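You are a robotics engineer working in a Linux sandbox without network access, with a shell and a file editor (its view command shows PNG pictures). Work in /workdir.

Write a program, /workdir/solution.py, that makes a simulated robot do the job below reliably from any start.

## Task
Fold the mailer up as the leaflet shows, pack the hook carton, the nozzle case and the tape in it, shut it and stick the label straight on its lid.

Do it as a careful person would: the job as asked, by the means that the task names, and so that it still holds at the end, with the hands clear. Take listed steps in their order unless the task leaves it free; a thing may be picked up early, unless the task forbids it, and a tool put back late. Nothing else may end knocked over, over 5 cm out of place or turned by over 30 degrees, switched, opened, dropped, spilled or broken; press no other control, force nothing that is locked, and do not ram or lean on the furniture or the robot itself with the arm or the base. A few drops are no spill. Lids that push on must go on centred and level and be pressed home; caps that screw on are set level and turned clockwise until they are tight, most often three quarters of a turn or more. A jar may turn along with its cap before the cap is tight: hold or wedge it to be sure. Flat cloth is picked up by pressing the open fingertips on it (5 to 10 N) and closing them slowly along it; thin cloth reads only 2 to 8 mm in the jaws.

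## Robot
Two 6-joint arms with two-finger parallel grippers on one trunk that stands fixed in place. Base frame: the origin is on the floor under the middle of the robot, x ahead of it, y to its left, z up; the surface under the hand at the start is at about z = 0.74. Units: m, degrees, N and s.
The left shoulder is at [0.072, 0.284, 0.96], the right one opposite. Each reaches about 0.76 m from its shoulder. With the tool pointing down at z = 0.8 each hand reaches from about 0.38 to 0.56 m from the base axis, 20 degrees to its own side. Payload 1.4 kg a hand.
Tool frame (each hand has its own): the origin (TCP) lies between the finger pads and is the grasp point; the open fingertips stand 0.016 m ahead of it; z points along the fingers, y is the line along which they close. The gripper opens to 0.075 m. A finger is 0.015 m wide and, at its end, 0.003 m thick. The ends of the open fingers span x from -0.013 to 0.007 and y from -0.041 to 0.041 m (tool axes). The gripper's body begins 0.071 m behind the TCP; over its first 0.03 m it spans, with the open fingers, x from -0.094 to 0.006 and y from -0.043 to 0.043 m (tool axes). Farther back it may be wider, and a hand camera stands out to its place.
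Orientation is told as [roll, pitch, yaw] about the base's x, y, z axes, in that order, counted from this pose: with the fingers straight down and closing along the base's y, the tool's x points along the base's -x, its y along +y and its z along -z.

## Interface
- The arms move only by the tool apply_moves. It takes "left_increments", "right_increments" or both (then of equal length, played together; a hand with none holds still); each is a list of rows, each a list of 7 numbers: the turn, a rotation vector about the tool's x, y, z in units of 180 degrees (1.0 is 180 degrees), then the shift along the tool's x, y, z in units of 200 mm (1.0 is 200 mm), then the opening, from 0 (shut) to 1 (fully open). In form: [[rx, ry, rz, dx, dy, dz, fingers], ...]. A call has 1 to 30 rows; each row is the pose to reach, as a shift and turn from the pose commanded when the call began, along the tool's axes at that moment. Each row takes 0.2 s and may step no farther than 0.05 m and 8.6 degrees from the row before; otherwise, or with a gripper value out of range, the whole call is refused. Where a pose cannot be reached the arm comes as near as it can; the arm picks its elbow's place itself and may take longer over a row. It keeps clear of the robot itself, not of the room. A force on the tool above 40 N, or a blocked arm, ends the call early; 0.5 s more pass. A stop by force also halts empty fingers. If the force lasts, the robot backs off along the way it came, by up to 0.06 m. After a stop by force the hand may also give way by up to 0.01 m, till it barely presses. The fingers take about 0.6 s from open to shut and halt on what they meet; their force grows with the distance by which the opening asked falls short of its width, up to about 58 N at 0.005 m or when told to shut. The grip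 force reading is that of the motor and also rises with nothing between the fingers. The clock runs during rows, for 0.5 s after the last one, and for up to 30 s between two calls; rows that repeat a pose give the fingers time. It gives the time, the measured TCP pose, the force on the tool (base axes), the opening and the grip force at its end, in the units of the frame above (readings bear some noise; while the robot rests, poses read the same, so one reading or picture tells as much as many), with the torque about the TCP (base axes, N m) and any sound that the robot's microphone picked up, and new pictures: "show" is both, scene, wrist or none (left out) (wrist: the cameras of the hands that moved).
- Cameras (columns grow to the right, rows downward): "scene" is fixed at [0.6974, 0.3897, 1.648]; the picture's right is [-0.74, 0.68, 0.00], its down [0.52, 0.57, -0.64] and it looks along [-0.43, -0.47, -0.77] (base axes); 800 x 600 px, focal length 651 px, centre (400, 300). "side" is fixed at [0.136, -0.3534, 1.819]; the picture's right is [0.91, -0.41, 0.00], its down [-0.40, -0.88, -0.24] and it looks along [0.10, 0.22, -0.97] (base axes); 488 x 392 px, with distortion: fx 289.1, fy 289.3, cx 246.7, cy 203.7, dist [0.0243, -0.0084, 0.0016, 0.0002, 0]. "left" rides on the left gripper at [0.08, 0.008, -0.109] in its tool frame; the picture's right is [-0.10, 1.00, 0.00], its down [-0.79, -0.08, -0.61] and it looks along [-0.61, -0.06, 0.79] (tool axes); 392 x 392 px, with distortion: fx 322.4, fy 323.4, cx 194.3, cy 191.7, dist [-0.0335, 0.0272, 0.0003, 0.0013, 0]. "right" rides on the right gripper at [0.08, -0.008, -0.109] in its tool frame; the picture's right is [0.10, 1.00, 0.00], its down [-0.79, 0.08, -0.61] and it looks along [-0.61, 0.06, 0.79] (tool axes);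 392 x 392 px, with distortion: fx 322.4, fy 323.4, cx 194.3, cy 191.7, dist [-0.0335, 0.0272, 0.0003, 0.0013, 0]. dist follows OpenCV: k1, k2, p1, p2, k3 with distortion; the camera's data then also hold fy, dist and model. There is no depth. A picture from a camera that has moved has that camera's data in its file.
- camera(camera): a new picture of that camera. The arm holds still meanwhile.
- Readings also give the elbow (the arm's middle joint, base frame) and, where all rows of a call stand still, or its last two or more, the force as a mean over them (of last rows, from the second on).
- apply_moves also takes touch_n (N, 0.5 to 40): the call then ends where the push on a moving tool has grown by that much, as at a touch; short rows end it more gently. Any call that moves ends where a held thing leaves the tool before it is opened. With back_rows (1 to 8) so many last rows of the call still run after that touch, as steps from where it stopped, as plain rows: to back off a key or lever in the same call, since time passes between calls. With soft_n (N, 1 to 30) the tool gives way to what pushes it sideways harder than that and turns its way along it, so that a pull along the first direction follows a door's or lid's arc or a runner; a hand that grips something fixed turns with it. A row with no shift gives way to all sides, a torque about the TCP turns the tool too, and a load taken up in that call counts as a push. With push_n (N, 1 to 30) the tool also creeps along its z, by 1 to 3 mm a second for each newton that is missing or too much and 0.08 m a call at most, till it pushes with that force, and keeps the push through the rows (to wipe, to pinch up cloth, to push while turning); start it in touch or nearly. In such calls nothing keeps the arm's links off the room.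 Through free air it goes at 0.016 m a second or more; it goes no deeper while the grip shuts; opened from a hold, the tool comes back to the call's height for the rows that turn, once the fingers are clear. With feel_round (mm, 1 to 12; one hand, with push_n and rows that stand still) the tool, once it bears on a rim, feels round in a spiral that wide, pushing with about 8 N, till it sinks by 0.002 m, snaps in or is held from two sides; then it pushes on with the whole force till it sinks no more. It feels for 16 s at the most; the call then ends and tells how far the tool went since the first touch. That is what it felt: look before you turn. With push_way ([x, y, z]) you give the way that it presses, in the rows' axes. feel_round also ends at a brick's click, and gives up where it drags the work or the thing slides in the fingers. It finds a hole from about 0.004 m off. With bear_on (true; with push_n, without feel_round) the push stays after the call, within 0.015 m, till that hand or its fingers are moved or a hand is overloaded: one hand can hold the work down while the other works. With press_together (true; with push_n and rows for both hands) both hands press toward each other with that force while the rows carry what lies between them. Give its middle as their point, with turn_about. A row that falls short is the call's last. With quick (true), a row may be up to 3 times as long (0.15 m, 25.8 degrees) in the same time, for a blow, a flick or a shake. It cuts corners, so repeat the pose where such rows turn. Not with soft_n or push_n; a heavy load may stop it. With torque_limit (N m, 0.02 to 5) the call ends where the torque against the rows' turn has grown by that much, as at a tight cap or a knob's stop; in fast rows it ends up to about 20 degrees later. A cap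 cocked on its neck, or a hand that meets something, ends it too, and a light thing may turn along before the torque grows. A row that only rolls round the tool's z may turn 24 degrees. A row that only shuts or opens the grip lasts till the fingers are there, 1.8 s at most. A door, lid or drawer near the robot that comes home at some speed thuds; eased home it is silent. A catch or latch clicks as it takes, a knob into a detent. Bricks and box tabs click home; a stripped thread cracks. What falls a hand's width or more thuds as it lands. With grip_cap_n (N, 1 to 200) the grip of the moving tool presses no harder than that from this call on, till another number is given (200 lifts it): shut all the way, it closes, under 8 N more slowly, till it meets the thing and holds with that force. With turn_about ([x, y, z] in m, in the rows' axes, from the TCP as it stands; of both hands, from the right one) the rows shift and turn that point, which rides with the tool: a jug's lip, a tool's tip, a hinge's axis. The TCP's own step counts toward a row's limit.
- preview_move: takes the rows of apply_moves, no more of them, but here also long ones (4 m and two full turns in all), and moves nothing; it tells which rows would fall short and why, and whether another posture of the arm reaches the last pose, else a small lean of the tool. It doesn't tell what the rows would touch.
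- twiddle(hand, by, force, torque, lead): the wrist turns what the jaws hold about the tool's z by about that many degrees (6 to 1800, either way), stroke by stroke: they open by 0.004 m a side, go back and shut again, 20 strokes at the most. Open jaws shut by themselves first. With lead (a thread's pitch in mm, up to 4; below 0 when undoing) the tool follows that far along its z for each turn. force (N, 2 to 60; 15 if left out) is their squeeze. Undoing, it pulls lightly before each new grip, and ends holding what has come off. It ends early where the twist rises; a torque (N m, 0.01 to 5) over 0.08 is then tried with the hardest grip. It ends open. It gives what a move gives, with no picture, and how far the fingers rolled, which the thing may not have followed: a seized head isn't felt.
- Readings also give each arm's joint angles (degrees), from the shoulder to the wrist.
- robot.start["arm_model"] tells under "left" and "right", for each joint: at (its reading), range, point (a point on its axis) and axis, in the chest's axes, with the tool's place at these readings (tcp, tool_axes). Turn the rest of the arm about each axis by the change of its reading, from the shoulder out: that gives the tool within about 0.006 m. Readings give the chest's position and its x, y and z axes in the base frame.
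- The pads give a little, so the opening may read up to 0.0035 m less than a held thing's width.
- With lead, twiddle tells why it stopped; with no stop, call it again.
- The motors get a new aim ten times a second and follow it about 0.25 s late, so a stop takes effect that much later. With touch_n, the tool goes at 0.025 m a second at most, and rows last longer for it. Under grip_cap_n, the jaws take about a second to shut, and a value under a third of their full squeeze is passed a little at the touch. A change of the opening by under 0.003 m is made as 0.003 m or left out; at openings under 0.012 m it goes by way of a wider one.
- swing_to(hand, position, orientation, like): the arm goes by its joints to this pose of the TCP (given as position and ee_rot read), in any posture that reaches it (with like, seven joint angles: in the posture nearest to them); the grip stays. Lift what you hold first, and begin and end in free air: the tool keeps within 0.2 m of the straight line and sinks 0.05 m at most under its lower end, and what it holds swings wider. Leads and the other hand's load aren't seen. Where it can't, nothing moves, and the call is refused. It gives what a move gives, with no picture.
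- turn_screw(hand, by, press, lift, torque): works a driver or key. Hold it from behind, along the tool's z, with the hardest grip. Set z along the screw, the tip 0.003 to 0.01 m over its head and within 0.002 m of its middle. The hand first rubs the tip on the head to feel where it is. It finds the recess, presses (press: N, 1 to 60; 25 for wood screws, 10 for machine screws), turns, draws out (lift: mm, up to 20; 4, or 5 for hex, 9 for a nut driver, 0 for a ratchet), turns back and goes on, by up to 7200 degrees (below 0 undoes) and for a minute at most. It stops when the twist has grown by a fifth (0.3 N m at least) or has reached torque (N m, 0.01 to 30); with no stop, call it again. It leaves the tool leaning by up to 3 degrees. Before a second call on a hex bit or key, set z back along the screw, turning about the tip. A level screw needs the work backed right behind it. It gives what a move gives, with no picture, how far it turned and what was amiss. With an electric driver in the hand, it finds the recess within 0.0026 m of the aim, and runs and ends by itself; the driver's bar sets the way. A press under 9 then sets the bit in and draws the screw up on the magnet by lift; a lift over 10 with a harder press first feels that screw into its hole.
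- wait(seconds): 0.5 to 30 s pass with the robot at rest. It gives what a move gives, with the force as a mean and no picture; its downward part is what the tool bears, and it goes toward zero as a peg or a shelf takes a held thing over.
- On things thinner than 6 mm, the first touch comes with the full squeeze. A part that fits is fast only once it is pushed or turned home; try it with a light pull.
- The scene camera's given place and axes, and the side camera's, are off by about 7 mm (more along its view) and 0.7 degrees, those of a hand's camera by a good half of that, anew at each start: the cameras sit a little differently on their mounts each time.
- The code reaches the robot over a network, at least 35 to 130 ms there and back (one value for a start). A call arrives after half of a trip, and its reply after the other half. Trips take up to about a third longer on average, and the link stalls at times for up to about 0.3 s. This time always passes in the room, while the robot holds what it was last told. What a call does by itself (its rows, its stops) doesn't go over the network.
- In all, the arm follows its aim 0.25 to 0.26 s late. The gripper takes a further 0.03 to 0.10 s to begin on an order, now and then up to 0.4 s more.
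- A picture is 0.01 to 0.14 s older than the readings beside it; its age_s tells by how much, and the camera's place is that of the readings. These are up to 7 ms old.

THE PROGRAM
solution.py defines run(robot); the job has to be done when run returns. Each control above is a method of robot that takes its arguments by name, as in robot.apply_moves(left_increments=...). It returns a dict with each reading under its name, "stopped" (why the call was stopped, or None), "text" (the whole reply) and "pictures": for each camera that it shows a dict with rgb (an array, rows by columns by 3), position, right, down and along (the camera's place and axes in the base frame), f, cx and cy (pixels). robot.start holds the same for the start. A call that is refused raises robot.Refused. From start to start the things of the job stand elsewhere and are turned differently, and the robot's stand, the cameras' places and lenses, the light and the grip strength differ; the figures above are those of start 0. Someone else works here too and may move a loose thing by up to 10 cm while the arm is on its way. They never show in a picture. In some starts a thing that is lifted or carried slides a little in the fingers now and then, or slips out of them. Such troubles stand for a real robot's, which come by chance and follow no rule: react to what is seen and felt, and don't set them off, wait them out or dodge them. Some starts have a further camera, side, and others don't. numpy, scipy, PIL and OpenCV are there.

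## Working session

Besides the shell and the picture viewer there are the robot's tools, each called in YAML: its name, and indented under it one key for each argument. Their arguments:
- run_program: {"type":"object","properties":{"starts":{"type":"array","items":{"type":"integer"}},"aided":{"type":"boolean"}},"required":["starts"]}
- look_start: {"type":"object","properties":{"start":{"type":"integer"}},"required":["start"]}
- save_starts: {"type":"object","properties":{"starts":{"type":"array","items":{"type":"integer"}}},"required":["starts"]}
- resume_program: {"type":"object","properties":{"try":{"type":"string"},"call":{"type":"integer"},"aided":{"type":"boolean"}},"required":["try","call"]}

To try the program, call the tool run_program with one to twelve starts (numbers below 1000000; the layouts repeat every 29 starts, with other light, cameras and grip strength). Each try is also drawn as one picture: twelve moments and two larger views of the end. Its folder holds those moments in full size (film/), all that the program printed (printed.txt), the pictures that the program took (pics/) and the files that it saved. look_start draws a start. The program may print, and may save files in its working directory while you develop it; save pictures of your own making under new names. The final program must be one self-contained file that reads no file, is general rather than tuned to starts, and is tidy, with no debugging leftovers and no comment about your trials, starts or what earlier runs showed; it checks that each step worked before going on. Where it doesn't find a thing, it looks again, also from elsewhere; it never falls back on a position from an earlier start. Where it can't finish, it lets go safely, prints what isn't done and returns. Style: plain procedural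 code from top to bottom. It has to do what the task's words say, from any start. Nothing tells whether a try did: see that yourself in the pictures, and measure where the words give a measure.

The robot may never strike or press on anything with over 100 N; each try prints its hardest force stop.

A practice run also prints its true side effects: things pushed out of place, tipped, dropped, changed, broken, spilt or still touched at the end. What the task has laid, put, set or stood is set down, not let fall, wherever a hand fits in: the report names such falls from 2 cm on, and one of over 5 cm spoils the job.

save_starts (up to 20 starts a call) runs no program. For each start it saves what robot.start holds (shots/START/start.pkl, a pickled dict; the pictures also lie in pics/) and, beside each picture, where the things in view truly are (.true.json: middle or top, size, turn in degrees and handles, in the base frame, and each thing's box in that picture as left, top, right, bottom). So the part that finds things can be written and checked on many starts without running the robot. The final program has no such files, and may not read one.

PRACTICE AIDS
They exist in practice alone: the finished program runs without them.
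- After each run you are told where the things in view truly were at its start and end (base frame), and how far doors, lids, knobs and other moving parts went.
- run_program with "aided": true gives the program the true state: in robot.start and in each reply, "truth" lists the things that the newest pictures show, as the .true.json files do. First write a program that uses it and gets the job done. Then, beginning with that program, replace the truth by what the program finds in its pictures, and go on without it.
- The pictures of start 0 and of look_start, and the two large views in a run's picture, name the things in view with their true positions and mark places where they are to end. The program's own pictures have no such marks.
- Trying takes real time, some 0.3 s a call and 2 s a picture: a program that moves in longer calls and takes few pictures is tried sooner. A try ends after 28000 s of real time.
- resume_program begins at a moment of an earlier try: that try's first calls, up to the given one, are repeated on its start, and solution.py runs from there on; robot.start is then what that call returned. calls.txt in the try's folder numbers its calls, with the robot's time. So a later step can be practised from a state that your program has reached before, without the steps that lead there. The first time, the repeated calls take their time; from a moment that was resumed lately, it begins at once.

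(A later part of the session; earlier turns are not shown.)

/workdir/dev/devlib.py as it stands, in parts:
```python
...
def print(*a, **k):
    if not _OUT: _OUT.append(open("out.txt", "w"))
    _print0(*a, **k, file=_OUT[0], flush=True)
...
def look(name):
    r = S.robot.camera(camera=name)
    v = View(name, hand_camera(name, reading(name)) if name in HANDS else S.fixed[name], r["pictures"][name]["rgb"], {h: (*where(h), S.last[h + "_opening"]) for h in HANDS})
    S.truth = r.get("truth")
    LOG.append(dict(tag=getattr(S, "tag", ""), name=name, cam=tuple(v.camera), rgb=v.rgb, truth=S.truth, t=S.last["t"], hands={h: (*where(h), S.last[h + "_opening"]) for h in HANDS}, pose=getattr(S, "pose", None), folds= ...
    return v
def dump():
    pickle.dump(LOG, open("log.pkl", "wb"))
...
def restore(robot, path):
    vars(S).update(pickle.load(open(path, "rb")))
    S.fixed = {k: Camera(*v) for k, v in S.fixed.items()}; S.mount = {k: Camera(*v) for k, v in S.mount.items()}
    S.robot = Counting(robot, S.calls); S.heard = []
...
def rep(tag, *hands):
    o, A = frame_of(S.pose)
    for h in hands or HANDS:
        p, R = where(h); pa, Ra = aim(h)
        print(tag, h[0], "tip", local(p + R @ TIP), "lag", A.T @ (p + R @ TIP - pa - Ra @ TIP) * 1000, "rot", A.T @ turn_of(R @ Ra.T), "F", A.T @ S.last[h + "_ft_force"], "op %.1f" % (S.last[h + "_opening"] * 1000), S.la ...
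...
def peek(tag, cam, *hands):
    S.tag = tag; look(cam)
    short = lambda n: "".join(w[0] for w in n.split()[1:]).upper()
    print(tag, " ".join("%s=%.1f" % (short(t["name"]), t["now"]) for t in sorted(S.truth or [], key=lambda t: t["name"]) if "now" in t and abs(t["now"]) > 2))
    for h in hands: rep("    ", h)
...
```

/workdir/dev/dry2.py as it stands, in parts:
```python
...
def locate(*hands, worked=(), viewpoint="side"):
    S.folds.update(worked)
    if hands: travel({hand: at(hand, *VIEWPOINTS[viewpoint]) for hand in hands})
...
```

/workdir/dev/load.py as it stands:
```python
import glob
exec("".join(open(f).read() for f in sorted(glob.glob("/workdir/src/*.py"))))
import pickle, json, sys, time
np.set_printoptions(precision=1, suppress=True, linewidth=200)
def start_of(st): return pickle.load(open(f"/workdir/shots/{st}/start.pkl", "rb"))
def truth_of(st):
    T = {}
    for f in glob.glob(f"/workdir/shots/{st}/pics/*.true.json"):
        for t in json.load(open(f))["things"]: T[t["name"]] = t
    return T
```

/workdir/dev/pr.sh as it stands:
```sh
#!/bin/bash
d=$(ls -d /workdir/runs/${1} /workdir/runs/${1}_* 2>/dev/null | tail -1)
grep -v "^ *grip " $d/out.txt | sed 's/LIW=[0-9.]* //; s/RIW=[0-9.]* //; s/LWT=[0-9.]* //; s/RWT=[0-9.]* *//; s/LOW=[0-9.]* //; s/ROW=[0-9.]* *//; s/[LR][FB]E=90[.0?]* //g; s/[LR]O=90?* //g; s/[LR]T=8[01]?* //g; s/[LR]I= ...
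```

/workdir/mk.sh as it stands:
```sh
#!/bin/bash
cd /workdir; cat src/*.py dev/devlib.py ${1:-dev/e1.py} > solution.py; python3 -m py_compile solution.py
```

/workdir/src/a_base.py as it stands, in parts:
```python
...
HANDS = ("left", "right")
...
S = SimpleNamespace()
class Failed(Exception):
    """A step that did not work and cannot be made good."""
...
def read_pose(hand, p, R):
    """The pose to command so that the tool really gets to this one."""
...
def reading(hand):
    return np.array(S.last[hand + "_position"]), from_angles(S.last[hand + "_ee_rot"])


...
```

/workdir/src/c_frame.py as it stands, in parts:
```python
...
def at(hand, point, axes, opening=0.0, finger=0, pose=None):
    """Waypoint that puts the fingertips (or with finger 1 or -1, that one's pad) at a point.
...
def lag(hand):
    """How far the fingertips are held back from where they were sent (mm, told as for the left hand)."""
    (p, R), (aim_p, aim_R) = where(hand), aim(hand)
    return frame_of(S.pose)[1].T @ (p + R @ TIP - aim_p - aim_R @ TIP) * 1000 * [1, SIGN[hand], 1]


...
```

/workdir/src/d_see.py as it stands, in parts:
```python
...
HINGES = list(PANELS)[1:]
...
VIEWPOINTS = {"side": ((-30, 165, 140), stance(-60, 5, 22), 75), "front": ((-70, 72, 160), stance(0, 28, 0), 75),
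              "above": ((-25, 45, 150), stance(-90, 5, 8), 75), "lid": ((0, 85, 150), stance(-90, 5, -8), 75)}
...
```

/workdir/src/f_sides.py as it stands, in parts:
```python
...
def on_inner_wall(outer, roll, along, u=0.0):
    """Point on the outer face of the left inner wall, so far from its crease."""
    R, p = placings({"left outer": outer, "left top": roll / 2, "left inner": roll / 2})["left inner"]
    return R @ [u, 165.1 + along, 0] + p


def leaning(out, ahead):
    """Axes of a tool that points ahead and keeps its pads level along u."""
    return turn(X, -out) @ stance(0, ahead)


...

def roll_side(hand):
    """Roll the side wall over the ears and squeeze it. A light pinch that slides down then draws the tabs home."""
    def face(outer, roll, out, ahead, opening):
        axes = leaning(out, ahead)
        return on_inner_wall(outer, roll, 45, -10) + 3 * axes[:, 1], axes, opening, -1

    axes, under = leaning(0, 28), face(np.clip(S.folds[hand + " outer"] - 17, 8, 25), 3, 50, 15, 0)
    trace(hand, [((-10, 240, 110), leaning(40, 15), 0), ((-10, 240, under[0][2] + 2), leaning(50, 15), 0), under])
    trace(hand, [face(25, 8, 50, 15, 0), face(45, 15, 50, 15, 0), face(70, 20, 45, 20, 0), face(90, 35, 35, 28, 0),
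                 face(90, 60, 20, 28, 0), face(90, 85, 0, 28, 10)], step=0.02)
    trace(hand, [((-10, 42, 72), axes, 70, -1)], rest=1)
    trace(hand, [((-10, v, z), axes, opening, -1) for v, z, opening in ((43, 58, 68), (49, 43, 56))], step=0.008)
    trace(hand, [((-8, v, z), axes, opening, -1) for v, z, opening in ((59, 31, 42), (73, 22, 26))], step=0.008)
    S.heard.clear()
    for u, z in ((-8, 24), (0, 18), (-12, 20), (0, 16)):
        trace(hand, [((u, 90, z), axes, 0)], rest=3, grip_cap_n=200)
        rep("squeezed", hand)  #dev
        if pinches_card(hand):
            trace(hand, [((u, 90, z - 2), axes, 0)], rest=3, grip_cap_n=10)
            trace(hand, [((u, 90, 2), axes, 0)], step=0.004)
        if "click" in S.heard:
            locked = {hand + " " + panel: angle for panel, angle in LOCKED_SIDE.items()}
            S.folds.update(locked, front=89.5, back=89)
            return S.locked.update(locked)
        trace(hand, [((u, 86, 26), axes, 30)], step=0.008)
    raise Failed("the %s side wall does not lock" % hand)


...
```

```bash
cd /workdir && cat dev/sec.sh; for r in 120_start37 120_start39 120_start50 120_start30 120_start33 120_start41; do echo == $r; dev/sec.sh $r 2 | cut -c1-230 | head -30; done
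```

```text
#!/bin/bash
# section of a run's log after checkpoint $2 (up to the next one, or $3 more)
/workdir/dev/pr.sh $1 | awk -v a="CK $2 " -v b="CK $(( $2 + ${3:-1} )) " 'index($0,a)==1{p=1} p{print} index($0,b)==1{exit}' | sed 's/\[ /[/g; s/ \]/]/g; s/\. / /g; s/\.\]/]/g'
== 120_start37
CK 2 call 351 t 456.4 wall 1003
lock_sides:2 c357 t461 (398 -101 0) moved -0 0 0 err [-0.4 -0.7 -0.3] tilt 0.3 sh 0.97 front=89/90 LO=39/41
pinch_ears:18 c367 t471 (397 -100 1) moved -1 1 1 err [-1.2 -0.5 -0.1] tilt 0.1 sh 0.96 back=76/77 LFE=81/85 LBE=80/79 LT=11/4
pinch_ears:29 c375 t478 (397 -101 0) moved 1 -0 -0 err [-0.8 -0.6 0.1] tilt 0.4 sh 0.97 back=87 LFE=93/91 LBE=89/91 LT=6/4 RT=8/12
lean l tip [3.6 92 6.9] lag [25.4 -20 20.7] rot [-4.3 -6.9 1] F [1 -1 16] op 2.2 
lock_sides:5 c385 t487 (398 -100 0) moved 0 0 -0 err [-0.3 -0 -0.1] tilt 0.2 sh 0.97 front=91/90 RO=32 RT=12
STOP stopped in row 4 (left hand): the force on the tool passed its limit a
SHORT stopped in row 4 (left hand): the force on the tool passed its limit at 40 N (the readings are from after the stop); the commanded pos
squeezed r tip [-4.7 -90.3 25.9] lag [-0 -0 0] rot [0 0 0] F [-2.3 -1.3 0] op 8.6 stopped in row 4 (left hand): the force on the to
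SOUND heard: click, click
lean r tip [-0 -91.5 17.1] lag [33.2 10.6 21.4] rot [2.5 -8.4 -0.7] F [2.6 0.4 13.7] op 8.6 
lock_sides:9 c405 t517 (396 -101 -0) moved -2 -1 -0 err [-0.7 -1.5 -0.5] tilt 0.1 sh 0.97 front=86/89 LBE=83 LO=30
squeezed l tip [-12.3 117 35.1] lag [-4.3 27 11.1] rot [8.4 -0.2 -2.3] F [-9.3 1 33.7] op 40.9 
STOP stopped in row 2 (left hand): the force on the tool passed its limit a
SHORT stopped in row 2 (left hand): the force on the tool passed its limit at 50 N (the readings are from after the stop); the commanded pos
squeezed l tip [-10.2 118.6 43.3] lag [-0 -0 -0] rot [0 0 0] F [-4.6 -0.4 16.3] op 38.0 stopped in row 2 (left hand): the force on the
STOP stopped in row 5 (left hand): the force on the tool passed its limit a
SHORT stopped in row 5 (left hand): the force on the tool passed its limit at 44 N (the readings are from after the stop); the commanded pos
STOP stopped in row 3 (left hand): the force on the tool passed its limit a
SHORT stopped in row 3 (left hand): the force on the tool passed its limit at 48 N (the readings are from after the stop); the commanded pos
squeezed l tip [-7.4 121.4 45.7] lag [-0 0 0] rot [0 0 0] F [-1.3 -5 12.3] op 34.8 stopped in row 3 (left hand): the force on the to
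STOP stopped in row 2 (left hand): the force on the tool passed its limit a
SHORT stopped in row 2 (left hand): the force on the tool passed its limit at 53 N (the readings are from after the stop); the commanded pos
squeezed l tip [-7.2 122.4 39.1] lag [-0 -0 -0] rot [0 0 0] F [0.3 -7 6.9] op 34.8 stopped in row 2 (left hand): the force on the t
FAILED the left side wall does not lock
== 120_start39
CK 2 call 303 t 403.6 wall 918
lock_sides:2 c309 t408 (395 -144 -0) moved -1 1 1 err [-1.4 -1.3 0.1] tilt 0.3 sh 0.98 front=90/89 LFE=81/85 LT=10/6
pinch_ears:18 c319 t418 (395 -144 -0) moved 0 -0 -0 err [-1.3 -1.7 -0.3] tilt 0.5 sh 0.98 back=76/76 LBE=79/79 RO=42/38
pinch_ears:29 c327 t425 (395 -143 -0) moved 0 1 -0 err [-0.9 -0.3 0] tilt 0.3 sh 0.98 back=90 LFE=91/92 LBE=90/92 RO=41/36
lean l tip [5 92.5 5.5] lag [24.2 -16.8 21.5] rot [-3.6 -6.3 1.4] F [-0.9 -0.2 17.9] op 2.2 
lock_sides:5 c337 t434 (395 -144 -0) moved 0 -0 0 err [-0.6 -0.6 0.1] tilt 0.1 sh 0.98 front=91/90 RO=37
STOP stopped in row 3 (left hand): the force on the tool passed its limit a
SHORT stopped in row 3 (left hand): the force on the tool passed its limit at 41 N (the readings are from after the stop); the commanded pos
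squeezed r tip [-5 -88.6 24.4] lag [0 0 0] rot [0 0 0] F [-1.6 -1.4 0] op 8.6 stopped in row 3 (left hand): the force on the tool 
SOUND heard: click, click
lean r tip [-0.2 -90.4 17.1] lag [51.6 11.5 28.7] rot [2.6 -12.1 -1] F [2.7 -0.4 17.1] op 8.6 
lock_sides:9 c358 t464 (394 -144 -1) moved -2 -0 -0 err [-1.2 -0.7 -0.4] tilt 0.3 sh 0.97 front=86/88 LFE=87 LO=31
squeezed l tip [-11.3 118 33.9] lag [-3.3 28 9.9] rot [8 -0.1 -0.7] F [-6.2 0.8 25.6] op 33.0 
squeezed l tip [-10.3 121.4 29.3] lag [-10.3 31.4 11.3] rot [8.7 0.8 0.4] F [-9.8 -2.4 32.9] op 27.7 
squeezed l tip [-10.4 110.3 23.7] lag [1.6 20.3 3.7] rot [5.4 -0.8 0.2] F [0.3 -1.9 12.4] op 31.2 
squeezed l tip [-7.8 110.4 22.7] lag [-7.8 20.4 6.7] rot [5.8 0.7 -0.3] F [-8.4 1.2 19.4] op 29.7 
FAILED the left side wall does not lock
== 120_start50
CK 2 call 257 t 348.1 wall 808
lock_sides:2 c263 t352 (396 -117 -1) moved -1 1 0 err [-1.4 -0.9 -0.1] tilt 0.1 sh 0.98 front=88/89
pinch_ears:18 c273 t363 (397 -116 -1) moved 1 1 -0 err [-0.8 0.3 -0.2] tilt 0.3 sh 0.94 back=75 LBE=82/78
pinch_ears:29 c281 t369 (397 -116 -1) moved 0 -0 0 err [-0.5 0 0.3] tilt 0.3 sh 0.93 back=88 LFE=90/91 LBE=94/91 LO=35/34 RBE=81/83
lean l tip [5.5 89.6 6.4] lag [23.8 -17 20.9] rot [-3.4 -6.1 1.2] F [0.8 -1.3 19.1] op 2.2 
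lock_sides:5 c291 t379 (397 -116 -1) moved 0 -0 -0 err [-0.4 0.1 0.2] tilt 0.3 sh 0.93 front=90/90
squeezed r tip [-4.1 -89.9 24.8] lag [3.9 0.1 0.8] rot [0.2 -0.7 -0.4] F [-0.5 0.4 2.3] op 8.5 
SOUND heard: click, click
lean r tip [3.7 -90.3 18.3] lag [36.7 10.1 22.3] rot [2.2 -8.4 -0.8] F [-2.9 -0.5 19.4] op 8.6 
lock_sides:9 c311 t408 (396 -117 -1) moved -1 -1 -0 err [-1 -0.6 -0] tilt 0.1 sh 0.96 front=86/88 LFE=86
STOP stopped in row 14 (left hand): the force on the tool passed its limit 
SHORT stopped in row 14 (left hand): the force on the tool passed its limit at 68 N (the readings are from after the stop); the commanded po
squeezed l tip [-1.7 116.9 29.2] lag [6.3 26.9 5.2] rot [7.5 -3.8 2.8] F [-1.7 -2.1 12.6] op 26.4 
squeezed l tip [-2.5 102.9 25.6] lag [-2.5 12.9 7.6] rot [5.1 -1.4 -0.8] F [-10.3 -0.6 22.1] op 26.1 
squeezed l tip [-1.8 98.3 27.5] lag [10.2 8.3 7.5] rot [3.4 -3.7 -0.1] F [0 -1.2 14.7] op 22.5 
squeezed l tip [-3 95.1 25.3] lag [-3 5.1 9.3] rot [3.2 -0.5 -1.9] F [-12.3 1.8 27.1] op 18.5 
FAILED the left side wall does not lock
== 120_start30
CK 2 call 277 t 364.3 wall 869
lock_sides:2 c283 t368 (402 -109 0) moved -1 1 1 err [-1.1 -0.9 0] tilt 0.1 sh 0.98 front=87/89 LFE=79/84 LO=39/40 LT=11/7
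pinch_ears:18 c293 t379 (402 -107 0) moved 0 2 0 err [0.3 0.5 0.1] tilt 0.4 sh 0.96 back=77 LFE=78/84 LBE=80/76 LT=13/7
pinch_ears:29 c301 t385 (402 -108 -0) moved -0 -1 -0 err [-0.6 -0.1 0.4] tilt 0.4 sh 0.99 back=86 LFE=91/90 LBE=94/90 LO=34/35 LT=11/7 RO=40
lean l tip [5.8 92.4 8.6] lag [26.2 -18.3 21.2] rot [-4 -6.9 1] F [-3.7 1.3 18.2] op 2.0 
lock_sides:5 c311 t394 (402 -108 -0) moved 0 0 0 err [-0.1 0 0.4] tilt 0.1 sh 0.98 front=91/90 LBE=95/89 LT=12/7 RO=34
squeezed r tip [-5.2 -87.7 25.1] lag [2.8 2.3 1.1] rot [0.3 -0.7 -0] F [-1.9 -2.1 1.5] op 8.5 
SOUND heard: click, click
lean r tip [1.8 -89.8 17.1] lag [36.8 11.3 22.6] rot [2.5 -8.7 -0.6] F [1.8 -0.5 15.3] op 8.5 
lock_sides:9 c331 t423 (401 -109 -0) moved -1 -1 -0 err [-1.3 -1.4 0.3] tilt 0.1 sh 0.96 LO=28 LT=9
squeezed l tip [-5.9 89.3 24.9] lag [2.1 -0.7 0.9] rot [-0.4 -0.3 0] F [1.4 -3 3.8] op 8.5 
SOUND heard: click, click
lock_sides:15 c354 t456 (391 -11 -0) moved 1 -1 -0 err [-0.5 0.8 0.3] tilt 0.3 sh 0.97 
CK 3 call 355 t 460.3 wall 1139
== 120_start33
CK 2 call 294 t 388.1 wall 897
lock_sides:2 c300 t392 (396 -30 0) moved -0 0 0 err [-0.2 -0.5 0.5] tilt 0.3 sh 0.98 front=89/90 LFE=80/85
pinch_ears:18 c310 t403 (395 -30 0) moved -0 -0 0 err [-0.5 -1.1 0.7] tilt 0.8 sh 0.98 back=76/77 LFE=79/85 LBE=74/80
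pinch_ears:29 c318 t409 (396 -28 -0) moved 1 2 -0 err [-0.5 1.7 0.7] tilt 0.6 sh 0.95 back=88 LFE=91/92 LBE=89/92 LO=33/36 LT=20/12 RO=41/36
lean l tip [4 90.1 6.1] lag [30.6 -19.1 19.3] rot [-4.2 -7.4 1.2] F [-5.4 1.7 20.8] op 2.2 
lock_sides:5 c328 t419 (397 -29 -0) moved 0 -1 -0 err [-0.1 1.1 0.6] tilt 0.5 sh 0.96 front=91/91 LO=32/36 LT=21/12 RO=35
squeezed r tip [-6.1 -84.8 24.9] lag [1.9 5.2 0.9] rot [1.5 -0.1 -0.1] F [0.7 -3.2 4] op 18.5 
squeezed r tip [-1.1 -91.7 24.3] lag [-1.1 -1.7 6.3] rot [-0.7 -0.2 0.1] F [-12.7 -4 25.7] op 8.5 
SOUND heard: click, click
lean r tip [2.5 -92.9 17.2] lag [39.5 18.4 24.7] rot [4 -9.4 -1] F [1.2 -0.1 16.1] op 8.6 
lock_sides:9 c351 t451 (399 -30 1) moved 3 -1 1 err [-0.4 -0.5 0.6] tilt 0.3 sh 0.98 LFE=86 LBE=83 LT=14
squeezed l tip [-5.6 89.9 24.7] lag [2.4 -0.1 0.7] rot [0 -0.5 0.3] F [-1.7 2.6 0.6] op 8.5 
SOUND heard: click, click
lock_sides:15 c374 t484 (397 -12 -1) moved 7 -2 -1 err [-0.1 0.8 0.3] tilt 0.6 sh 0.98 
CK 3 call 375 t 488.3 wall 1173
== 120_start41
CK 2 call 292 t 387.0 wall 910
lock_sides:2 c298 t391 (401 -108 1) moved -1 0 0 err [-0.7 -0.7 0.3] tilt 0.1 sh 0.97 front=89/89 LO=39
pinch_ears:18 c308 t402 (399 -107 1) moved -2 2 0 err [-1.4 0.6 0.1] tilt 0.3 sh 0.97 back=77/77 LBE=82/79
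pinch_ears:29 c316 t408 (399 -107 1) moved 0 -1 -0 err [-0.9 0.1 -0] tilt 0.4 sh 0.97 back=89 LFE=91/90 LBE=92/90 LO=33/33
lean l tip [7 92.9 6.8] lag [25.5 -18.3 20.4] rot [-3.8 -6.3 0.8] F [-1.8 -2.2 15.6] op 2.2 
lock_sides:5 c326 t418 (400 -107 1) moved 1 1 0 err [-0.3 0.6 0.1] tilt 0.2 sh 0.98 front=91/90 RO=36
squeezed r tip [-5.6 -89 25.5] lag [2.4 1 1.5] rot [-0 -0.7 -0.1] F [-3 -1.1 2.2] op 8.6 
SOUND heard: click, click
lean r tip [1.1 -91.9 17.9] lag [37 10.7 23.5] rot [3.2 -9.1 -1.4] F [-1.1 3.2 17.2] op 8.6 
lock_sides:9 c346 t446 (397 -107 -0) moved -3 -0 -1 err [-1.1 -0.8 0.1] tilt 0.5 sh 0.98 LFE=88 LBE=89 LO=27
squeezed l tip [-6.3 89.6 26.4] lag [1.7 -0.4 2.4] rot [-0.6 -0.4 0.4] F [1.6 -2.6 5] op 8.3 
SOUND heard: click, click
lock_sides:15 c369 t479 (395 -12 1) moved 5 -2 1 err [-0 0.5 0.6] tilt 0.5 sh 0.97 
CK 3 call 370 t 483.3 wall 1183
```

```bash
cd /workdir && cat runs/121_start39/out.txt | tail -45 | cut -c1-200; sed -n 355,372p runs/120_start39/calls.txt | cut -c1-200
```

```text
lock_sides:2 c309 t407 (395 -144 -0) moved -1 1 1 err [-1.5 -1.2  0.2] tilt 0.3 sh 0.98 front=90/90 LFE=81/85 LT=10/6
pinch_ears:18 c319 t417 (394 -144 0) moved -0 -1 0 err [-0.9 -2.  -0.2] tilt 0.6 sh 0.99 back=76/76 LBE=78/79 RO=42/38
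pinch_ears:29 c327 t423 (395 -143 -0) moved 0 1 -0 err [-1.2 -0.2  0. ] tilt 0.4 sh 0.99 back=86 LFE=93/93 LBE=92/94 RO=41/36
lean l tip [ 5.1 91.7  8.3] lag [ 23.4 -16.7  22. ] rot [-3.4 -6.4  1.4] F [-1.5  0.7 17.7] op 2.2 
lock_sides:5 c337 t433 (395 -144 -0) moved 0 -1 0 err [-1.  -0.5 -0. ] tilt 0.1 sh 0.98 front=91/90 RO=36
squeezed r tip [ -4.3 -84.1  26.2] lag [3.7 5.8 2.2] rot [ 2.3 -0.5 -0.2] F [-1.7 -3.5  8.6] op 18.5 
squeezed r tip [ -1.1 -91.1  22.2] lag [-1.1 -1.1  4.2] rot [-0.2 -0.   0.6] F [-14.2   0.2  29.7] op 8.6 
SOUND heard: click, click
lean r tip [  1.9 -89.9  17.9] lag [38.3  8.5 23.4] rot [ 2.  -9.2 -0.5] F [ 2.   0.5 13.1] op 8.6 
lock_sides:9 c359 t464 (396 -143 0) moved 1 0 0 err [-1.2 -1.  -0.4] tilt 0.2 sh 0.96 front=86/89 LO=32
CK roll call 359 t 464.4 wall 1017
w [-10 240 110] BW=87.3 FW=88.7 LIW=2.3 LWT=5.2 RBE=89.5 RFE=89.5 RIW=95.8 RLW=-15.1 ROW=89.6 RWT=84.7
     l tip [-10.7 240.6 109.3] lag [-0.7  0.6 -0.7] rot [0.2 0.  0. ] F [ 0.2 -0.   0.9] op 0.0 
w [-10. 240.  33.] BW=87.3 FW=88.7 LIW=2.3 LWT=5.2 RBE=89.5 RFE=89.5 RIW=95.8 RLW=-15.1 ROW=89.6 RWT=84.7
     l tip [ -8.8 238.7  36.3] lag [ 1.2 -1.3  3.7] rot [-0.5 -1.4 -0.8] F [-2.7 -0.3  7. ] op 0.0 
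w [-10. 208.  31.] BW=87.3 FW=88.7 LIW=2.3 LOW=30.7 LWT=5.2 RBE=89.5 RFE=89.5 RIW=95.8 ROW=89.6 RWT=84.7
     l tip [-11.8 208.2  30.5] lag [-1.8  0.4 -0.2] rot [-0.1  0.1 -0.2] F [-1.2  0.7  3.1] op 0.0 
w [-10. 199.  53.] BW=87.3 FW=88.7 LIW=2.3 LOW=30.7 LWT=5.2 RBE=89.5 RFE=89.5 RIW=95.8 ROW=89.6 RWT=84.7
     l tip [-11.3 198.9  52.2] lag [-1.3  0.3 -1. ] rot [-0.1  0.1 -0.2] F [ 2.1 -0.8 -2.8] op 0.0 
w [-10. 169.  89.] FW=88.7 LIW=2.3 LOW=46.8 LWT=5.3 RBE=89.5 RFE=89.5 RIW=95.8 ROW=89.9 RWT=84.7
     l tip [-10.8 170.1  87.7] lag [-0.8  0.9 -1.1] rot [-0.1  0.2 -0.2] F [-0.6  0.7 -2.7] op 0.0 
w [-10. 120. 112.] LFE=88.0 LIW=2.5 LOW=74.7 LWT=6.1 RBE=89.5 RFE=89.5 RIW=95.7 ROW=90.0 RWT=84.7
     l tip [-10.7 121.3 110. ] lag [-0.7  0.9 -2.1] rot [ 0.3  0.1 -0.1] F [-1.8  0.4 -1.4] op 0.0 
w [-10.  69. 109.] LFE=90.0 LIW=13.5 LOW=90.4 LWT=20.0 RBE=89.5 RFE=89.5 RIW=95.7 ROW=90.0 RWT=84.8
     l tip [-10.2  74.2 107.2] lag [-0.2  5.  -1.8] rot [ 1.2 -0.2  0.3] F [-2.7  4.9  0.6] op 0.0 
w [-10.  55.  95.] LFE=90.0 LIW=14.3 LOW=90.4 LWT=44.5 RBE=89.5 RFE=89.5 RIW=95.7 ROW=89.6 RWT=84.8
     l tip [-9.8 60.1 94.4] lag [ 0.2  5.5 -0.8] rot [ 1.  -0.3  0.4] F [-2.9  6.   1.4] op 0.0 
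w [-10.  47.  77.] LBE=90.0 LFE=90.0 LIW=14.2 LOW=90.4 LWT=70.0 RBE=89.5 RFE=89.5 RIW=95.7 ROW=89.6 RWT=84.8
     l tip [-8.5 54.4 78.4] lag [1.5 2.3 1.5] rot [ 0.3 -0.5  0.1] F [-3.8  6.   2.1] op 9.9 
w [-10  42  72] LBE=89.3 LFE=89.4 LIW=11.9 LOW=88.7 LWT=81.1 RBE=89.5 RFE=89.5 RIW=95.7 ROW=89.6 RWT=84.8
     l tip [-8.9 74.5 72.2] lag [ 1.1 -2.5  0.2] rot [-0.6 -0.6  0.1] F [ 1.9 -3.2  0.7] op 69.5 
w [-10  43  58] LBE=89.4 LFE=89.4 LIW=11.9 LOW=89.4 LWT=91.3 RBE=89.5 RFE=89.5 RIW=95.7 ROW=89.6 RWT=84.8
     l tip [-9.  74.6 60.9] lag [ 1.  -2.4  2.9] rot [-0.6 -0.7  0.1] F [-0.7 -0.1  2.5] op 69.5 
w [-10  49  43] LBE=89.2 LFE=89.2 LIW=30.5 LOW=87.4 LWT=91.8 RBE=89.5 RFE=89.5 RIW=95.7 ROW=89.6 RWT=84.8
     l tip [-8.6 74.9 46. ] lag [ 1.4 -2.1  3. ] rot [-0.8 -0.6  0.3] F [-1.8  1.5  3.5] op 56.5 
w [-8 59 31] LBE=89.5 LFE=89.5 LIW=39.9 LOW=89.6 LWT=98.6 RBE=89.5 RFE=89.5 RIW=95.7 ROW=89.7 RWT=84.8
     l tip [-6.3 76.6 34.4] lag [ 1.7 -3.4  3.4] rot [-1.  -0.7  0.1] F [ 1.  -2.6  2.3] op 41.6 
w [-8 73 22] LBE=89.8 LFE=89.8 LIW=60.2 LOW=90.3 LWT=99.2 RBE=89.5 RFE=89.5 RIW=95.7 ROW=89.7 RWT=84.8
     l tip [-6.  83.7 26. ] lag [ 2.  -2.3  4. ] rot [-0.4 -1.   0.2] F [ 0.6 -1.8  4.5] op 25.7 
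w [-8 90 24] LBE=89.5 LFE=89.5 LIW=107.2 LOW=89.9 LWT=73.0 RBE=89.5 RFE=89.5 RIW=95.6 ROW=89.8 RWT=84.9
     l tip [-7.8 89.6 27.3] lag [ 0.2 -0.4  3.3] rot [-0.3 -0.4  0.3] F [ 3.7 -3.7  4.4] op 8.6 
squeezed l tip [-7.8 89.6 27.3] lag [ 0.2 -0.4  3.3] rot [-0.3 -0.4  0.3] F [ 3.7 -3.7  4.4] op 8.6 
FAILED stop
355 463.6 s camera
356 463.7 s camera
357 463.8 s camera
358 463.9 s camera
359 467.8 s apply_moves
360 471.6 s apply_moves
361 472.6 s apply_moves
362 474.0 s apply_moves
363 475.4 s apply_moves
364 476.8 s apply_moves
365 478.1 s apply_moves
366 479.5 s apply_moves
367 481.0 s apply_moves
368 482.4 s apply_moves
369 483.7 s apply_moves
370 485.1 s apply_moves
371 486.6 s apply_moves
```

```bash
cd /workdir && cat > dev/e5.py <<'EOF'
def revive(robot, run, ck, tag, calls):
    """State of an earlier try just after the locate with this tag."""
    restore(robot, "/workdir/runs/%s/ck_%s.pkl" % (run, ck)); S.robot.n = calls
    e = [e for e in pickle.load(open("/workdir/runs/%s/log.pkl" % run, "rb")) if e["tag"] == tag][-1]
    S.last = robot.start if "left_position" in robot.start else robot.wait(seconds=0.5)
    S.pose = e["pose"]; p, R, op = at("left", *VIEWPOINTS["side"])
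    S.command = {"left": read_pose("left", p, R), "right": reading("right")}; S.opening = {"left": op, "right": 0}
    st = e["fit"]; S.pose, S.folds, S.locked = np.r_[st[:2] / 1000, st[5]], dict(zip(HINGES, st[6:])), e["locked"]
_trace0 = trace
def trace(hand, way, pose=None, **options):
    r = _trace0(hand, way, pose, **options); peek("w %s" % np.round(way[-1][0]), "scene", hand); look("side") if "side" in S.fixed else 0
    return r
def pinches_card(h): raise Failed("stop")
def run(robot):
    t = robot.start["t"]
    run, calls = min((("120_start39", 358, 464), ("120_start37", 405, 517), ("120_start50", 311, 408)), key=lambda r: abs(r[2] - t))[:2]
    try:
        revive(robot, run, 2, "lock_sides:9", calls)
        peek("begin", "scene", *HANDS)
        roll_side("left")
    except Failed as e: print("FAILED", e)
    finally: dump()
EOF
./mk.sh dev/e5.py; sed -n 403,407p runs/120_start37/calls.txt; sed -n 309,313p runs/120_start50/calls.txt
```

```text
403 517.3 s camera
404 517.4 s camera
405 517.5 s camera
406 521.4 s apply_moves
407 525.3 s apply_moves
309 407.8 s camera
310 407.9 s camera
311 408.0 s camera
312 412.1 s apply_moves
313 415.9 s apply_moves
```

resume_program:
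  try: "120_start39"
  call: 358
  aided: true

```text
start 39: the program ran to its end; ended at 478 s after 19 calls; force stops 1, the hardest at 41 N; side effects: order box left front ear is still touched; order box right side is still touched; order box right inner is still touched; order box left inner is still touched; picture: runs/122_start39/film.png
truly, at the start (base frame, m): mailer middle [0.43, -0.177, 0.741], turned -101.0 degrees; hook carton middle [0.544, -0.429, 0.752], turned 69.0 degrees; mailer inside top [0.433, -0.178, 0.743], turned -101.0 degrees; nozzle case middle [0.616, -0.463, 0.752], turned 59.0 degrees; tape middle [0.688, -0.497, 0.752], turned -115.0 degrees; label middle [0.461, 0.259, 0.815], turned -101.0 degrees; mailer left front ear middle [0.369, -0.049, 0.741], turned to -0.0 degrees (shut 90.0, open 0.0); mailer right inner wall middle [0.391, -0.37, 0.741], turned to 0.0 degrees (shut 90.0, open 0.0); mailer right wall top middle [0.398, -0.336, 0.741], turned to 0.0 degrees (shut 90.0, open 0.0); mailer right front ear middle [0.324, -0.272, 0.741], turned to -0.0 degrees (shut 90.0, open 0.0); mailer right outer wall middle [0.405, -0.301, 0.741], turned to -0.0 degrees (shut 90.0, open 0.0); mailer front wall middle [0.345, -0.16, 0.741], turned to 0.0 degrees (shut 90.0, open 0.0); mailer left outer wall middle [0.455, -0.054, 0.741], turned to -0.0 degrees (shut 90.0, open 0.0); mailer left wall top middle [0.462, -0.019, 0.741], turned to 0.0 degrees (shut 90.0, open 0.0); mailer left inner wall middle [0.469, 0.016, 0.741], turned to 0.0 degrees (shut 90.0, open 0.0); mailer right back ear middle [0.49, -0.306, 0.741], turned to 0.0 degrees (shut 90.0, open 0.0)
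truly, at the end (base frame, m): mailer middle [0.395, -0.14, 0.741], turned -90.0 degrees; hook carton middle [0.544, -0.429, 0.752], turned 69.0 degrees; mailer inside top [0.399, -0.14, 0.743], turned -90.0 degrees; nozzle case middle [0.616, -0.463, 0.752], turned 59.0 degrees; tape middle [0.688, -0.497, 0.752], turned -115.0 degrees; label middle [0.461, 0.259, 0.815], turned -101.0 degrees; mailer right outer wall middle [0.394, -0.233, 0.774], turned to 90.0 degrees (shut 90.0, open 0.0); mailer right inner wall middle [0.394, -0.227, 0.775], turned to 97.8 degrees (shut 90.0, open 0.0); mailer left inner wall middle [0.396, -0.008, 0.775], turned to -12.4 degrees (shut 90.0, open 0.0); mailer left front ear middle [0.361, -0.036, 0.773], turned to 55.6 degrees (shut 90.0, open 0.0); mailer right front ear middle [0.364, -0.23, 0.772], turned to 89.6 degrees (shut 90.0, open 0.0); mailer right wall top middle [0.394, -0.23, 0.807], turned to 82.7 degrees (shut 90.0, open 0.0); mailer right back ear middle [0.424, -0.23, 0.773], turned to 89.6 degrees (shut 90.0, open 0.0); mailer left outer wall middle [0.396, -0.014, 0.744], turned to 4.6 degrees (shut 90.0, open 0.0); mailer left wall top middle [0.396, 0.015, 0.749], turned to 137.9 degrees (shut 90.0, open 0.0); mailer left back ear middle [0.426, -0.046, 0.773], turned to 79.2 degrees (shut 90.0, open 0.0)
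truly, parts that move: mailer left front ear turns from 90 (shut) to 0 (open) degrees: -0 at the start, -0 to 142.6 on the way, 55.6 at the end; mailer right inner wall turns from 90 (shut) to 0 (open) degrees: 0 at the start, -0.1 to 103.9 on the way, 97.8 at the end; mailer right wall top turns from 90 (shut) to 0 (open) degrees: 0 at the start, 0 to 98.8 on the way, 82.7 at the end; mailer right front ear turns from 90 (shut) to 0 (open) degrees: -0 at the start, -0 to 141.6 on the way, 89.6 at the end; mailer right outer wall turns from 90 (shut) to 0 (open) degrees: -0 at the start, -0 to 92.1 on the way, 90 at the end; mailer front wall turns from 90 (shut) to 0 (open) degrees: 0 at the start, 0 to 113.3 on the way, 87.9 at the end; mailer left outer wall turns from 90 (shut) to 0 (open) degrees: -0 at the start, -0 to 92.5 on the way, 4.6 at the end; mailer left wall top turns from 90 (shut) to 0 (open) degrees: 0 at the start, 0 to 137.9 on the way, 137.9 at the end
```

```bash
cd /workdir && cat runs/122_start39/out.txt | cut -c1-200; cat dev/show.py
```

```text
begin BW=89.3 FW=87.9 LIW=2.3 RBE=89.5 RFE=89.5 RIW=98.0 RLW=-15.1 ROW=89.9 RWT=82.4
     l tip [-30.9 166.3 136.8] lag [-1.   1.3 -3.2] rot [0.8 1.1 0.1] F [ 2.2 -1.   0.2] op 74.8 
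     r tip [  2.1 -90.3  17. ] lag [0. 0. 0.] rot [0. 0. 0.] F [ 0.7  0.  17.1] op 8.6 
w [-10. 208.  28.] BW=89.3 FW=87.9 LIW=2.3 LOW=29.5 LWT=5.3 RBE=89.5 RFE=89.5 RIW=98.0 ROW=89.9 RWT=82.4
     l tip [-12.6 210.4  26.2] lag [-2.6  2.1 -2.1] rot [ 0.6  0.9 -0.3] F [ 0.7 -0.3  0.5] op 0.0 
w [-10.  47.  77.] LBE=90.0 LFE=90.0 LIW=13.3 LOW=90.4 LWT=75.1 RBE=89.5 RFE=89.5 RIW=98.0 ROW=89.9 RWT=82.5
     l tip [-10.4  56.6  74.4] lag [-0.4  4.5 -2.5] rot [ 1.2  0.7 -0. ] F [-3.   6.4  2.4] op 9.9 
w [-10  42  72] LBE=86.5 LFE=85.6 LIW=6.1 LOW=57.1 LWT=78.5 RBE=89.5 RFE=89.5 RIW=98.0 ROW=89.9 RWT=82.5
     l tip [-11.8  84.5  68.7] lag [-1.8  7.5 -3.3] rot [ 1.8  0.8 -0.2] F [ 1.1 -0.5  2. ] op 69.7 
w [-10  49  43] LBE=82.5 LFE=80.6 LIW=3.9 LOW=30.7 LWT=116.2 RBE=89.5 RFE=89.5 RIW=98.0 ROW=89.9 RWT=82.5
     l tip [-13.2 107.4  42.2] lag [-3.2 30.4 -0.8] rot [ 7.6  0.6 -0.5] F [3.7 2.1 4.7] op 56.3 
w [-8 73 22] LBE=79.2 LFE=55.9 LIW=-6.9 LOW=4.7 LWT=133.2 RBE=89.7 RFE=89.7 RIW=97.8 ROW=90.2 RWT=82.7
     l tip [-11.9 119.6  28.8] lag [-3.9 33.6  6.8] rot [8.8 0.4 0.4] F [-1.9 -0.2 21.1] op 29.0 
w [-8 90 24] LBE=79.2 LFE=55.6 LIW=-12.4 LOW=4.6 LWT=137.9 RBE=89.6 RFE=89.6 RIW=97.8 ROW=90.0 RWT=82.7
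     l tip [ -9.7 121.8  29.5] lag [-1.7 31.8  5.5] rot [ 8.1 -0.6  1.5] F [-1.5 -3.7 16.9] op 28.8 
squeezed l tip [ -9.7 121.8  29.5] lag [-1.7 31.8  5.5] rot [ 8.1 -0.6  1.5] F [-1.5 -3.7 16.9] op 28.8 
FAILED stop
import sys, pickle, cv2, numpy as np, glob
run = (glob.glob(f"/workdir/runs/{sys.argv[1]}") + sorted(glob.glob(f"/workdir/runs/{sys.argv[1]}_*")))[0]
L = pickle.load(open(run + "/log.pkl", "rb"))
if len(sys.argv) == 2:
    print([(i, e["tag"], e["name"]) for i, e in enumerate(L)]); sys.exit()
idx = eval("list(" + sys.argv[2] + ")") if sys.argv[2] != "all" else range(len(L))
size = int(sys.argv[3]) if len(sys.argv) > 3 else 392
cols = int(sys.argv[4]) if len(sys.argv) > 4 else 4
sys.path.insert(0, "/workdir/dev"); exec(open("/workdir/dev/load.py").read())
ims = []
for i in idx:
    e = L[i]; im = e["rgb"][..., ::-1]
    if e["name"] in ("scene", "side"):
        cam = Camera(*e["cam"]); c = np.array([e["pose"][0] + 0.02, e["pose"][1], 0.8]); q = project(cam, c)
        r = cam.focal[0] * 0.22 / np.linalg.norm(c - cam.p)
        M = np.array([[size / 2 / r, 0, size / 2 - q[0] * size / 2 / r], [0, size / 2 / r, size / 2 - q[1] * size / 2 / r]])
        im = cv2.warpAffine(im, M, (size, size), flags=cv2.INTER_CUBIC)
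    else: im = cv2.resize(im[::-1, ::-1], (size, size), interpolation=cv2.INTER_CUBIC)
    im = np.ascontiguousarray(im); cv2.putText(im, f"{i % len(L)} {e['tag']} {e['name']}", (3, 14), 0, 0.5, (0, 0, 255), 1); ims.append(im)
while len(ims) % cols and len(ims) > cols: ims.append(ims[0] * 0)
cv2.imwrite("/workdir/v/a.png", np.vstack([np.hstack(ims[i:i + cols]) for i in range(0, len(ims), cols)]))
```

```bash
cd /workdir && python3 - <<'EOF'
s = open("src/f_sides.py").read()
a = s.index("def roll_side(hand):"); b = s.index("    trace(hand, [((-8, v, z), axes, opening, -1) for v, z, opening in ((59, 31, 42)")
new = '''def straddle_side(hand):
    """Push the side wall up and over the ears, and open the jaws astride it. Tells whether it stayed upright.

    The inner finger keeps moving inward while the jaws open, or its friction would drag the wall back out.
    """
    def face(outer, roll, along, out, ahead):
        axes = leaning(out, ahead)
        return on_inner_wall(outer, max(roll, bent), along, -10) + 3 * axes[:, 1], axes, 0, -1

    bent = S.folds[hand + " top"] + S.folds[hand + " inner"] - 8
    under = face(np.clip(S.folds[hand + " outer"] - 17, 8, 25), 3, 45, 50, 15)
    trace(hand, [((-10, 240, 110), leaning(40, 15), 0), ((-10, 240, under[0][2] + 2), leaning(50, 15), 0), under])
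    trace(hand, [face(25, 8, 45, 50, 15), face(45, 15, 45, 50, 15), face(70, 20, 40, 45, 20), face(90, 35, 35, 35, 28),
                 face(90, 60, 34, 18, 28), face(90, 80, 34, -4, 28)], step=0.02)
    trace(hand, [((-10, v, 77), leaning(-8, 28), opening, -1) for v, opening in np.linspace((57, 10), (41, 70), 7)], rest=1)
    trace(hand, [((-10, 43, 58), leaning(0, 28), 68, -1)], step=0.008)
    rep("astride", hand)  #dev
    return lag(hand)[1] < 8


def roll_side(hand):
    """Roll the side wall in and squeeze it. A light pinch that slides down then draws the tabs home."""
    axes = leaning(0, 28)
    for _ in range(3):
        if straddle_side(hand):
            break
        trace(hand, [((-10, 110, 130), axes, 68)])
        locate(hand, worked={hand + " outer": 40, hand + " top": 55, hand + " inner": 5})
    else:
        raise Failed("the %s side wall does not stay up" % hand)
    trace(hand, [((-10, 49, 43), axes, 56, -1)], step=0.008)
'''
open("src/f_sides.py", "w").write(s[:a] + new + s[b:])
s = open("dev/e5.py").read()
s = s.replace('def pinches_card(h): raise Failed("stop")\n', '')
open("dev/e5.py", "w").write(s)
EOF
./mk.sh dev/e5.py
```

```text
(no output)
```

resume_program:
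  try: "120_start39"
  call: 358
  aided: true

```text
start 39: the program ran to its end; ended at 483 s after 28 calls; force stops 0; side effects: order box right side is still touched; order box right inner is still touched; order box left side is still touched; order box left inner is still touched; picture: runs/123_start39/film.png
truly, at the start (base frame, m): mailer middle [0.43, -0.177, 0.741], turned -101.0 degrees; hook carton middle [0.544, -0.429, 0.752], turned 69.0 degrees; mailer inside top [0.433, -0.178, 0.743], turned -101.0 degrees; nozzle case middle [0.616, -0.463, 0.752], turned 59.0 degrees; tape middle [0.688, -0.497, 0.752], turned -115.0 degrees; label middle [0.461, 0.259, 0.815], turned -101.0 degrees; mailer left front ear middle [0.369, -0.049, 0.741], turned to -0.0 degrees (shut 90.0, open 0.0); mailer right inner wall middle [0.391, -0.37, 0.741], turned to 0.0 degrees (shut 90.0, open 0.0); mailer right wall top middle [0.398, -0.336, 0.741], turned to 0.0 degrees (shut 90.0, open 0.0); mailer right front ear middle [0.324, -0.272, 0.741], turned to -0.0 degrees (shut 90.0, open 0.0); mailer right outer wall middle [0.405, -0.301, 0.741], turned to -0.0 degrees (shut 90.0, open 0.0); mailer front wall middle [0.345, -0.16, 0.741], turned to 0.0 degrees (shut 90.0, open 0.0); mailer left outer wall middle [0.455, -0.054, 0.741], turned to -0.0 degrees (shut 90.0, open 0.0); mailer left wall top middle [0.462, -0.019, 0.741], turned to 0.0 degrees (shut 90.0, open 0.0); mailer left inner wall middle [0.469, 0.016, 0.741], turned to 0.0 degrees (shut 90.0, open 0.0); mailer right back ear middle [0.49, -0.306, 0.741], turned to 0.0 degrees (shut 90.0, open 0.0)
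truly, at the end (base frame, m): mailer middle [0.395, -0.139, 0.741], turned -90.0 degrees; hook carton middle [0.544, -0.429, 0.752], turned 69.0 degrees; mailer inside top [0.399, -0.139, 0.743], turned -90.0 degrees; nozzle case middle [0.616, -0.463, 0.752], turned 59.0 degrees; tape middle [0.688, -0.497, 0.752], turned -115.0 degrees; label middle [0.461, 0.259, 0.815], turned -101.0 degrees; mailer right outer wall middle [0.394, -0.232, 0.774], turned to 90.0 degrees (shut 90.0, open 0.0); mailer right inner wall middle [0.394, -0.226, 0.775], turned to 97.9 degrees (shut 90.0, open 0.0); mailer left outer wall middle [0.396, -0.046, 0.774], turned to 90.3 degrees (shut 90.0, open 0.0); mailer left inner wall middle [0.396, -0.052, 0.776], turned to 99.5 degrees (shut 90.0, open 0.0); mailer left front ear middle [0.364, -0.049, 0.773], turned to 89.8 degrees (shut 90.0, open 0.0); mailer right front ear middle [0.363, -0.229, 0.773], turned to 89.5 degrees (shut 90.0, open 0.0); mailer right wall top middle [0.394, -0.229, 0.807], turned to 82.5 degrees (shut 90.0, open 0.0); mailer right back ear middle [0.425, -0.229, 0.773], turned to 89.5 degrees (shut 90.0, open 0.0); mailer left wall top middle [0.396, -0.05, 0.807], turned to 80.9 degrees (shut 90.0, open 0.0); mailer left back ear middle [0.426, -0.049, 0.773], turned to 89.8 degrees (shut 90.0, open 0.0)
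truly, parts that move: mailer left front ear turns from 90 (shut) to 0 (open) degrees: -0 at the start, -0 to 90 on the way, 89.8 at the end; mailer right inner wall turns from 90 (shut) to 0 (open) degrees: 0 at the start, 0 to 98 on the way, 97.9 at the end; mailer right wall top turns from 90 (shut) to 0 (open) degrees: 0 at the start, 0 to 82.5 on the way, 82.5 at the end; mailer right front ear turns from 90 (shut) to 0 (open) degrees: -0 at the start, -0 to 89.5 on the way, 89.5 at the end; mailer right outer wall turns from 90 (shut) to 0 (open) degrees: -0 at the start, -0 to 90 on the way, 90 at the end; mailer front wall turns from 90 (shut) to 0 (open) degrees: 0 at the start, 0 to 87.9 on the way, 87.9 at the end; mailer left outer wall turns from 90 (shut) to 0 (open) degrees: -0 at the start, -0 to 90.4 on the way, 90.3 at the end; mailer left wall top turns from 90 (shut) to 0 (open) degrees: 0 at the start, 0 to 99.5 on the way, 80.9 at the end
```

```bash
cd /workdir && cat runs/123_start39/out.txt | cut -c1-200
```

```text
begin BW=89.3 FW=87.9 LIW=2.3 RBE=89.5 RFE=89.5 RIW=98.0 RLW=-15.1 ROW=89.9 RWT=82.4
     l tip [-31.1 166.4 136.6] lag [-1.2  1.4 -3.4] rot [0.8 1.1 0.1] F [ 2.2 -1.1  0.2] op 74.8 
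     r tip [  2.  -90.2  17.2] lag [ 0.  0. -0.] rot [0. 0. 0.] F [ 1.5  0.3 16.9] op 8.6 
w [-10. 208.  28.] BW=89.3 FW=87.9 LIW=2.3 LOW=29.5 LWT=5.3 RBE=89.5 RFE=89.5 RIW=98.0 ROW=89.9 RWT=82.4
     l tip [-13.3 210.4  25.6] lag [-3.3  2.1 -2.8] rot [ 0.8  1.2 -0.5] F [-2.8  1.   2.1] op 0.0 
w [-10.  59.  79.] LBE=90.0 LFE=90.0 LIW=12.8 LOW=90.4 LWT=69.6 RBE=89.5 RFE=89.5 RIW=98.0 ROW=89.9 RWT=82.4
     l tip [-10.3  64.   77.5] lag [-0.3  5.2 -1.8] rot [ 1.3  0.6 -0.2] F [-3.5  7.8  3.2] op 0.0 
w [-10.  41.  77.] LBE=89.5 LFE=89.4 LIW=10.8 LOW=89.5 LWT=81.1 RBE=89.5 RFE=89.5 RIW=98.0 ROW=89.9 RWT=82.5
     l tip [-10.   75.7  78.5] lag [-0.   0.1 -3.4] rot [0.4 0.6 0.2] F [ 1.9 -2.9  0.3] op 69.5 
w [-10  43  58] LBE=89.8 LFE=89.8 LIW=12.3 LOW=90.3 LWT=99.1 RBE=89.5 RFE=89.5 RIW=98.0 ROW=89.9 RWT=82.5
     l tip [-10.8  78.4  54.4] lag [-0.8  1.4 -3.6] rot [ 0.6  0.9 -0.1] F [ 2.4 -3.1  1.4] op 69.5 
astride l tip [-10.8  78.4  54.4] lag [-0.8  1.4 -3.6] rot [ 0.6  0.9 -0.1] F [ 2.4 -3.1  1.4] op 69.5 
w [-10  49  43] LBE=89.8 LFE=89.8 LIW=27.1 LOW=90.3 LWT=99.4 RBE=89.5 RFE=89.5 RIW=98.0 ROW=89.9 RWT=82.5
     l tip [-10.5  76.1  41.3] lag [-0.5 -0.9 -1.7] rot [-0.3  0.6  0. ] F [ 1.1 -1.1  3.1] op 55.7 
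w [-8 73 22] LBE=89.8 LFE=89.8 LIW=60.2 LOW=90.3 LWT=99.2 RBE=89.5 RFE=89.5 RIW=98.0 ROW=89.9 RWT=82.5
     l tip [-7.9 84.1 23.4] lag [ 0.1 -1.9  1.4] rot [-0.2  0.4  0.1] F [-1.8 -0.3  6.9] op 26.4 
w [-8 90 24] LBE=89.5 LFE=89.5 LIW=108.0 LOW=90.0 LWT=72.2 RBE=89.5 RFE=89.5 RIW=97.9 ROW=90.0 RWT=82.5
     l tip [-8.9 90.6 24.1] lag [-0.9  0.6  0.1] rot [0.2 0.6 0.2] F [-1.5  2.6  5.1] op 8.4 
squeezed l tip [-8.9 90.6 24.1] lag [-0.9  0.6  0.1] rot [0.2 0.6 0.2] F [-1.5  2.6  5.1] op 8.4 
w [-8 90 22] LBE=89.5 LFE=89.5 LIW=107.3 LOW=89.9 LWT=72.8 RBE=89.5 RFE=89.5 RIW=97.9 ROW=90.0 RWT=82.5
     l tip [-8.7 91.1 23.7] lag [-0.7  1.1  1.7] rot [0.1 0.5 0.1] F [ 0.  -1.5  8.8] op 9.0 
SOUND heard: click, click
w [-8 90  2] LBE=89.8 LFE=89.8 LIW=99.5 LOW=90.3 LWT=80.9 RBE=89.5 RFE=89.5 RIW=97.9 ROW=90.0 RWT=82.5
     l tip [-5.1 91.9  9.9] lag [2.9 1.9 7.9] rot [ 0.7 -0.9  0.2] F [-3.7  2.2 17. ] op 9.2  heard: click, click
```

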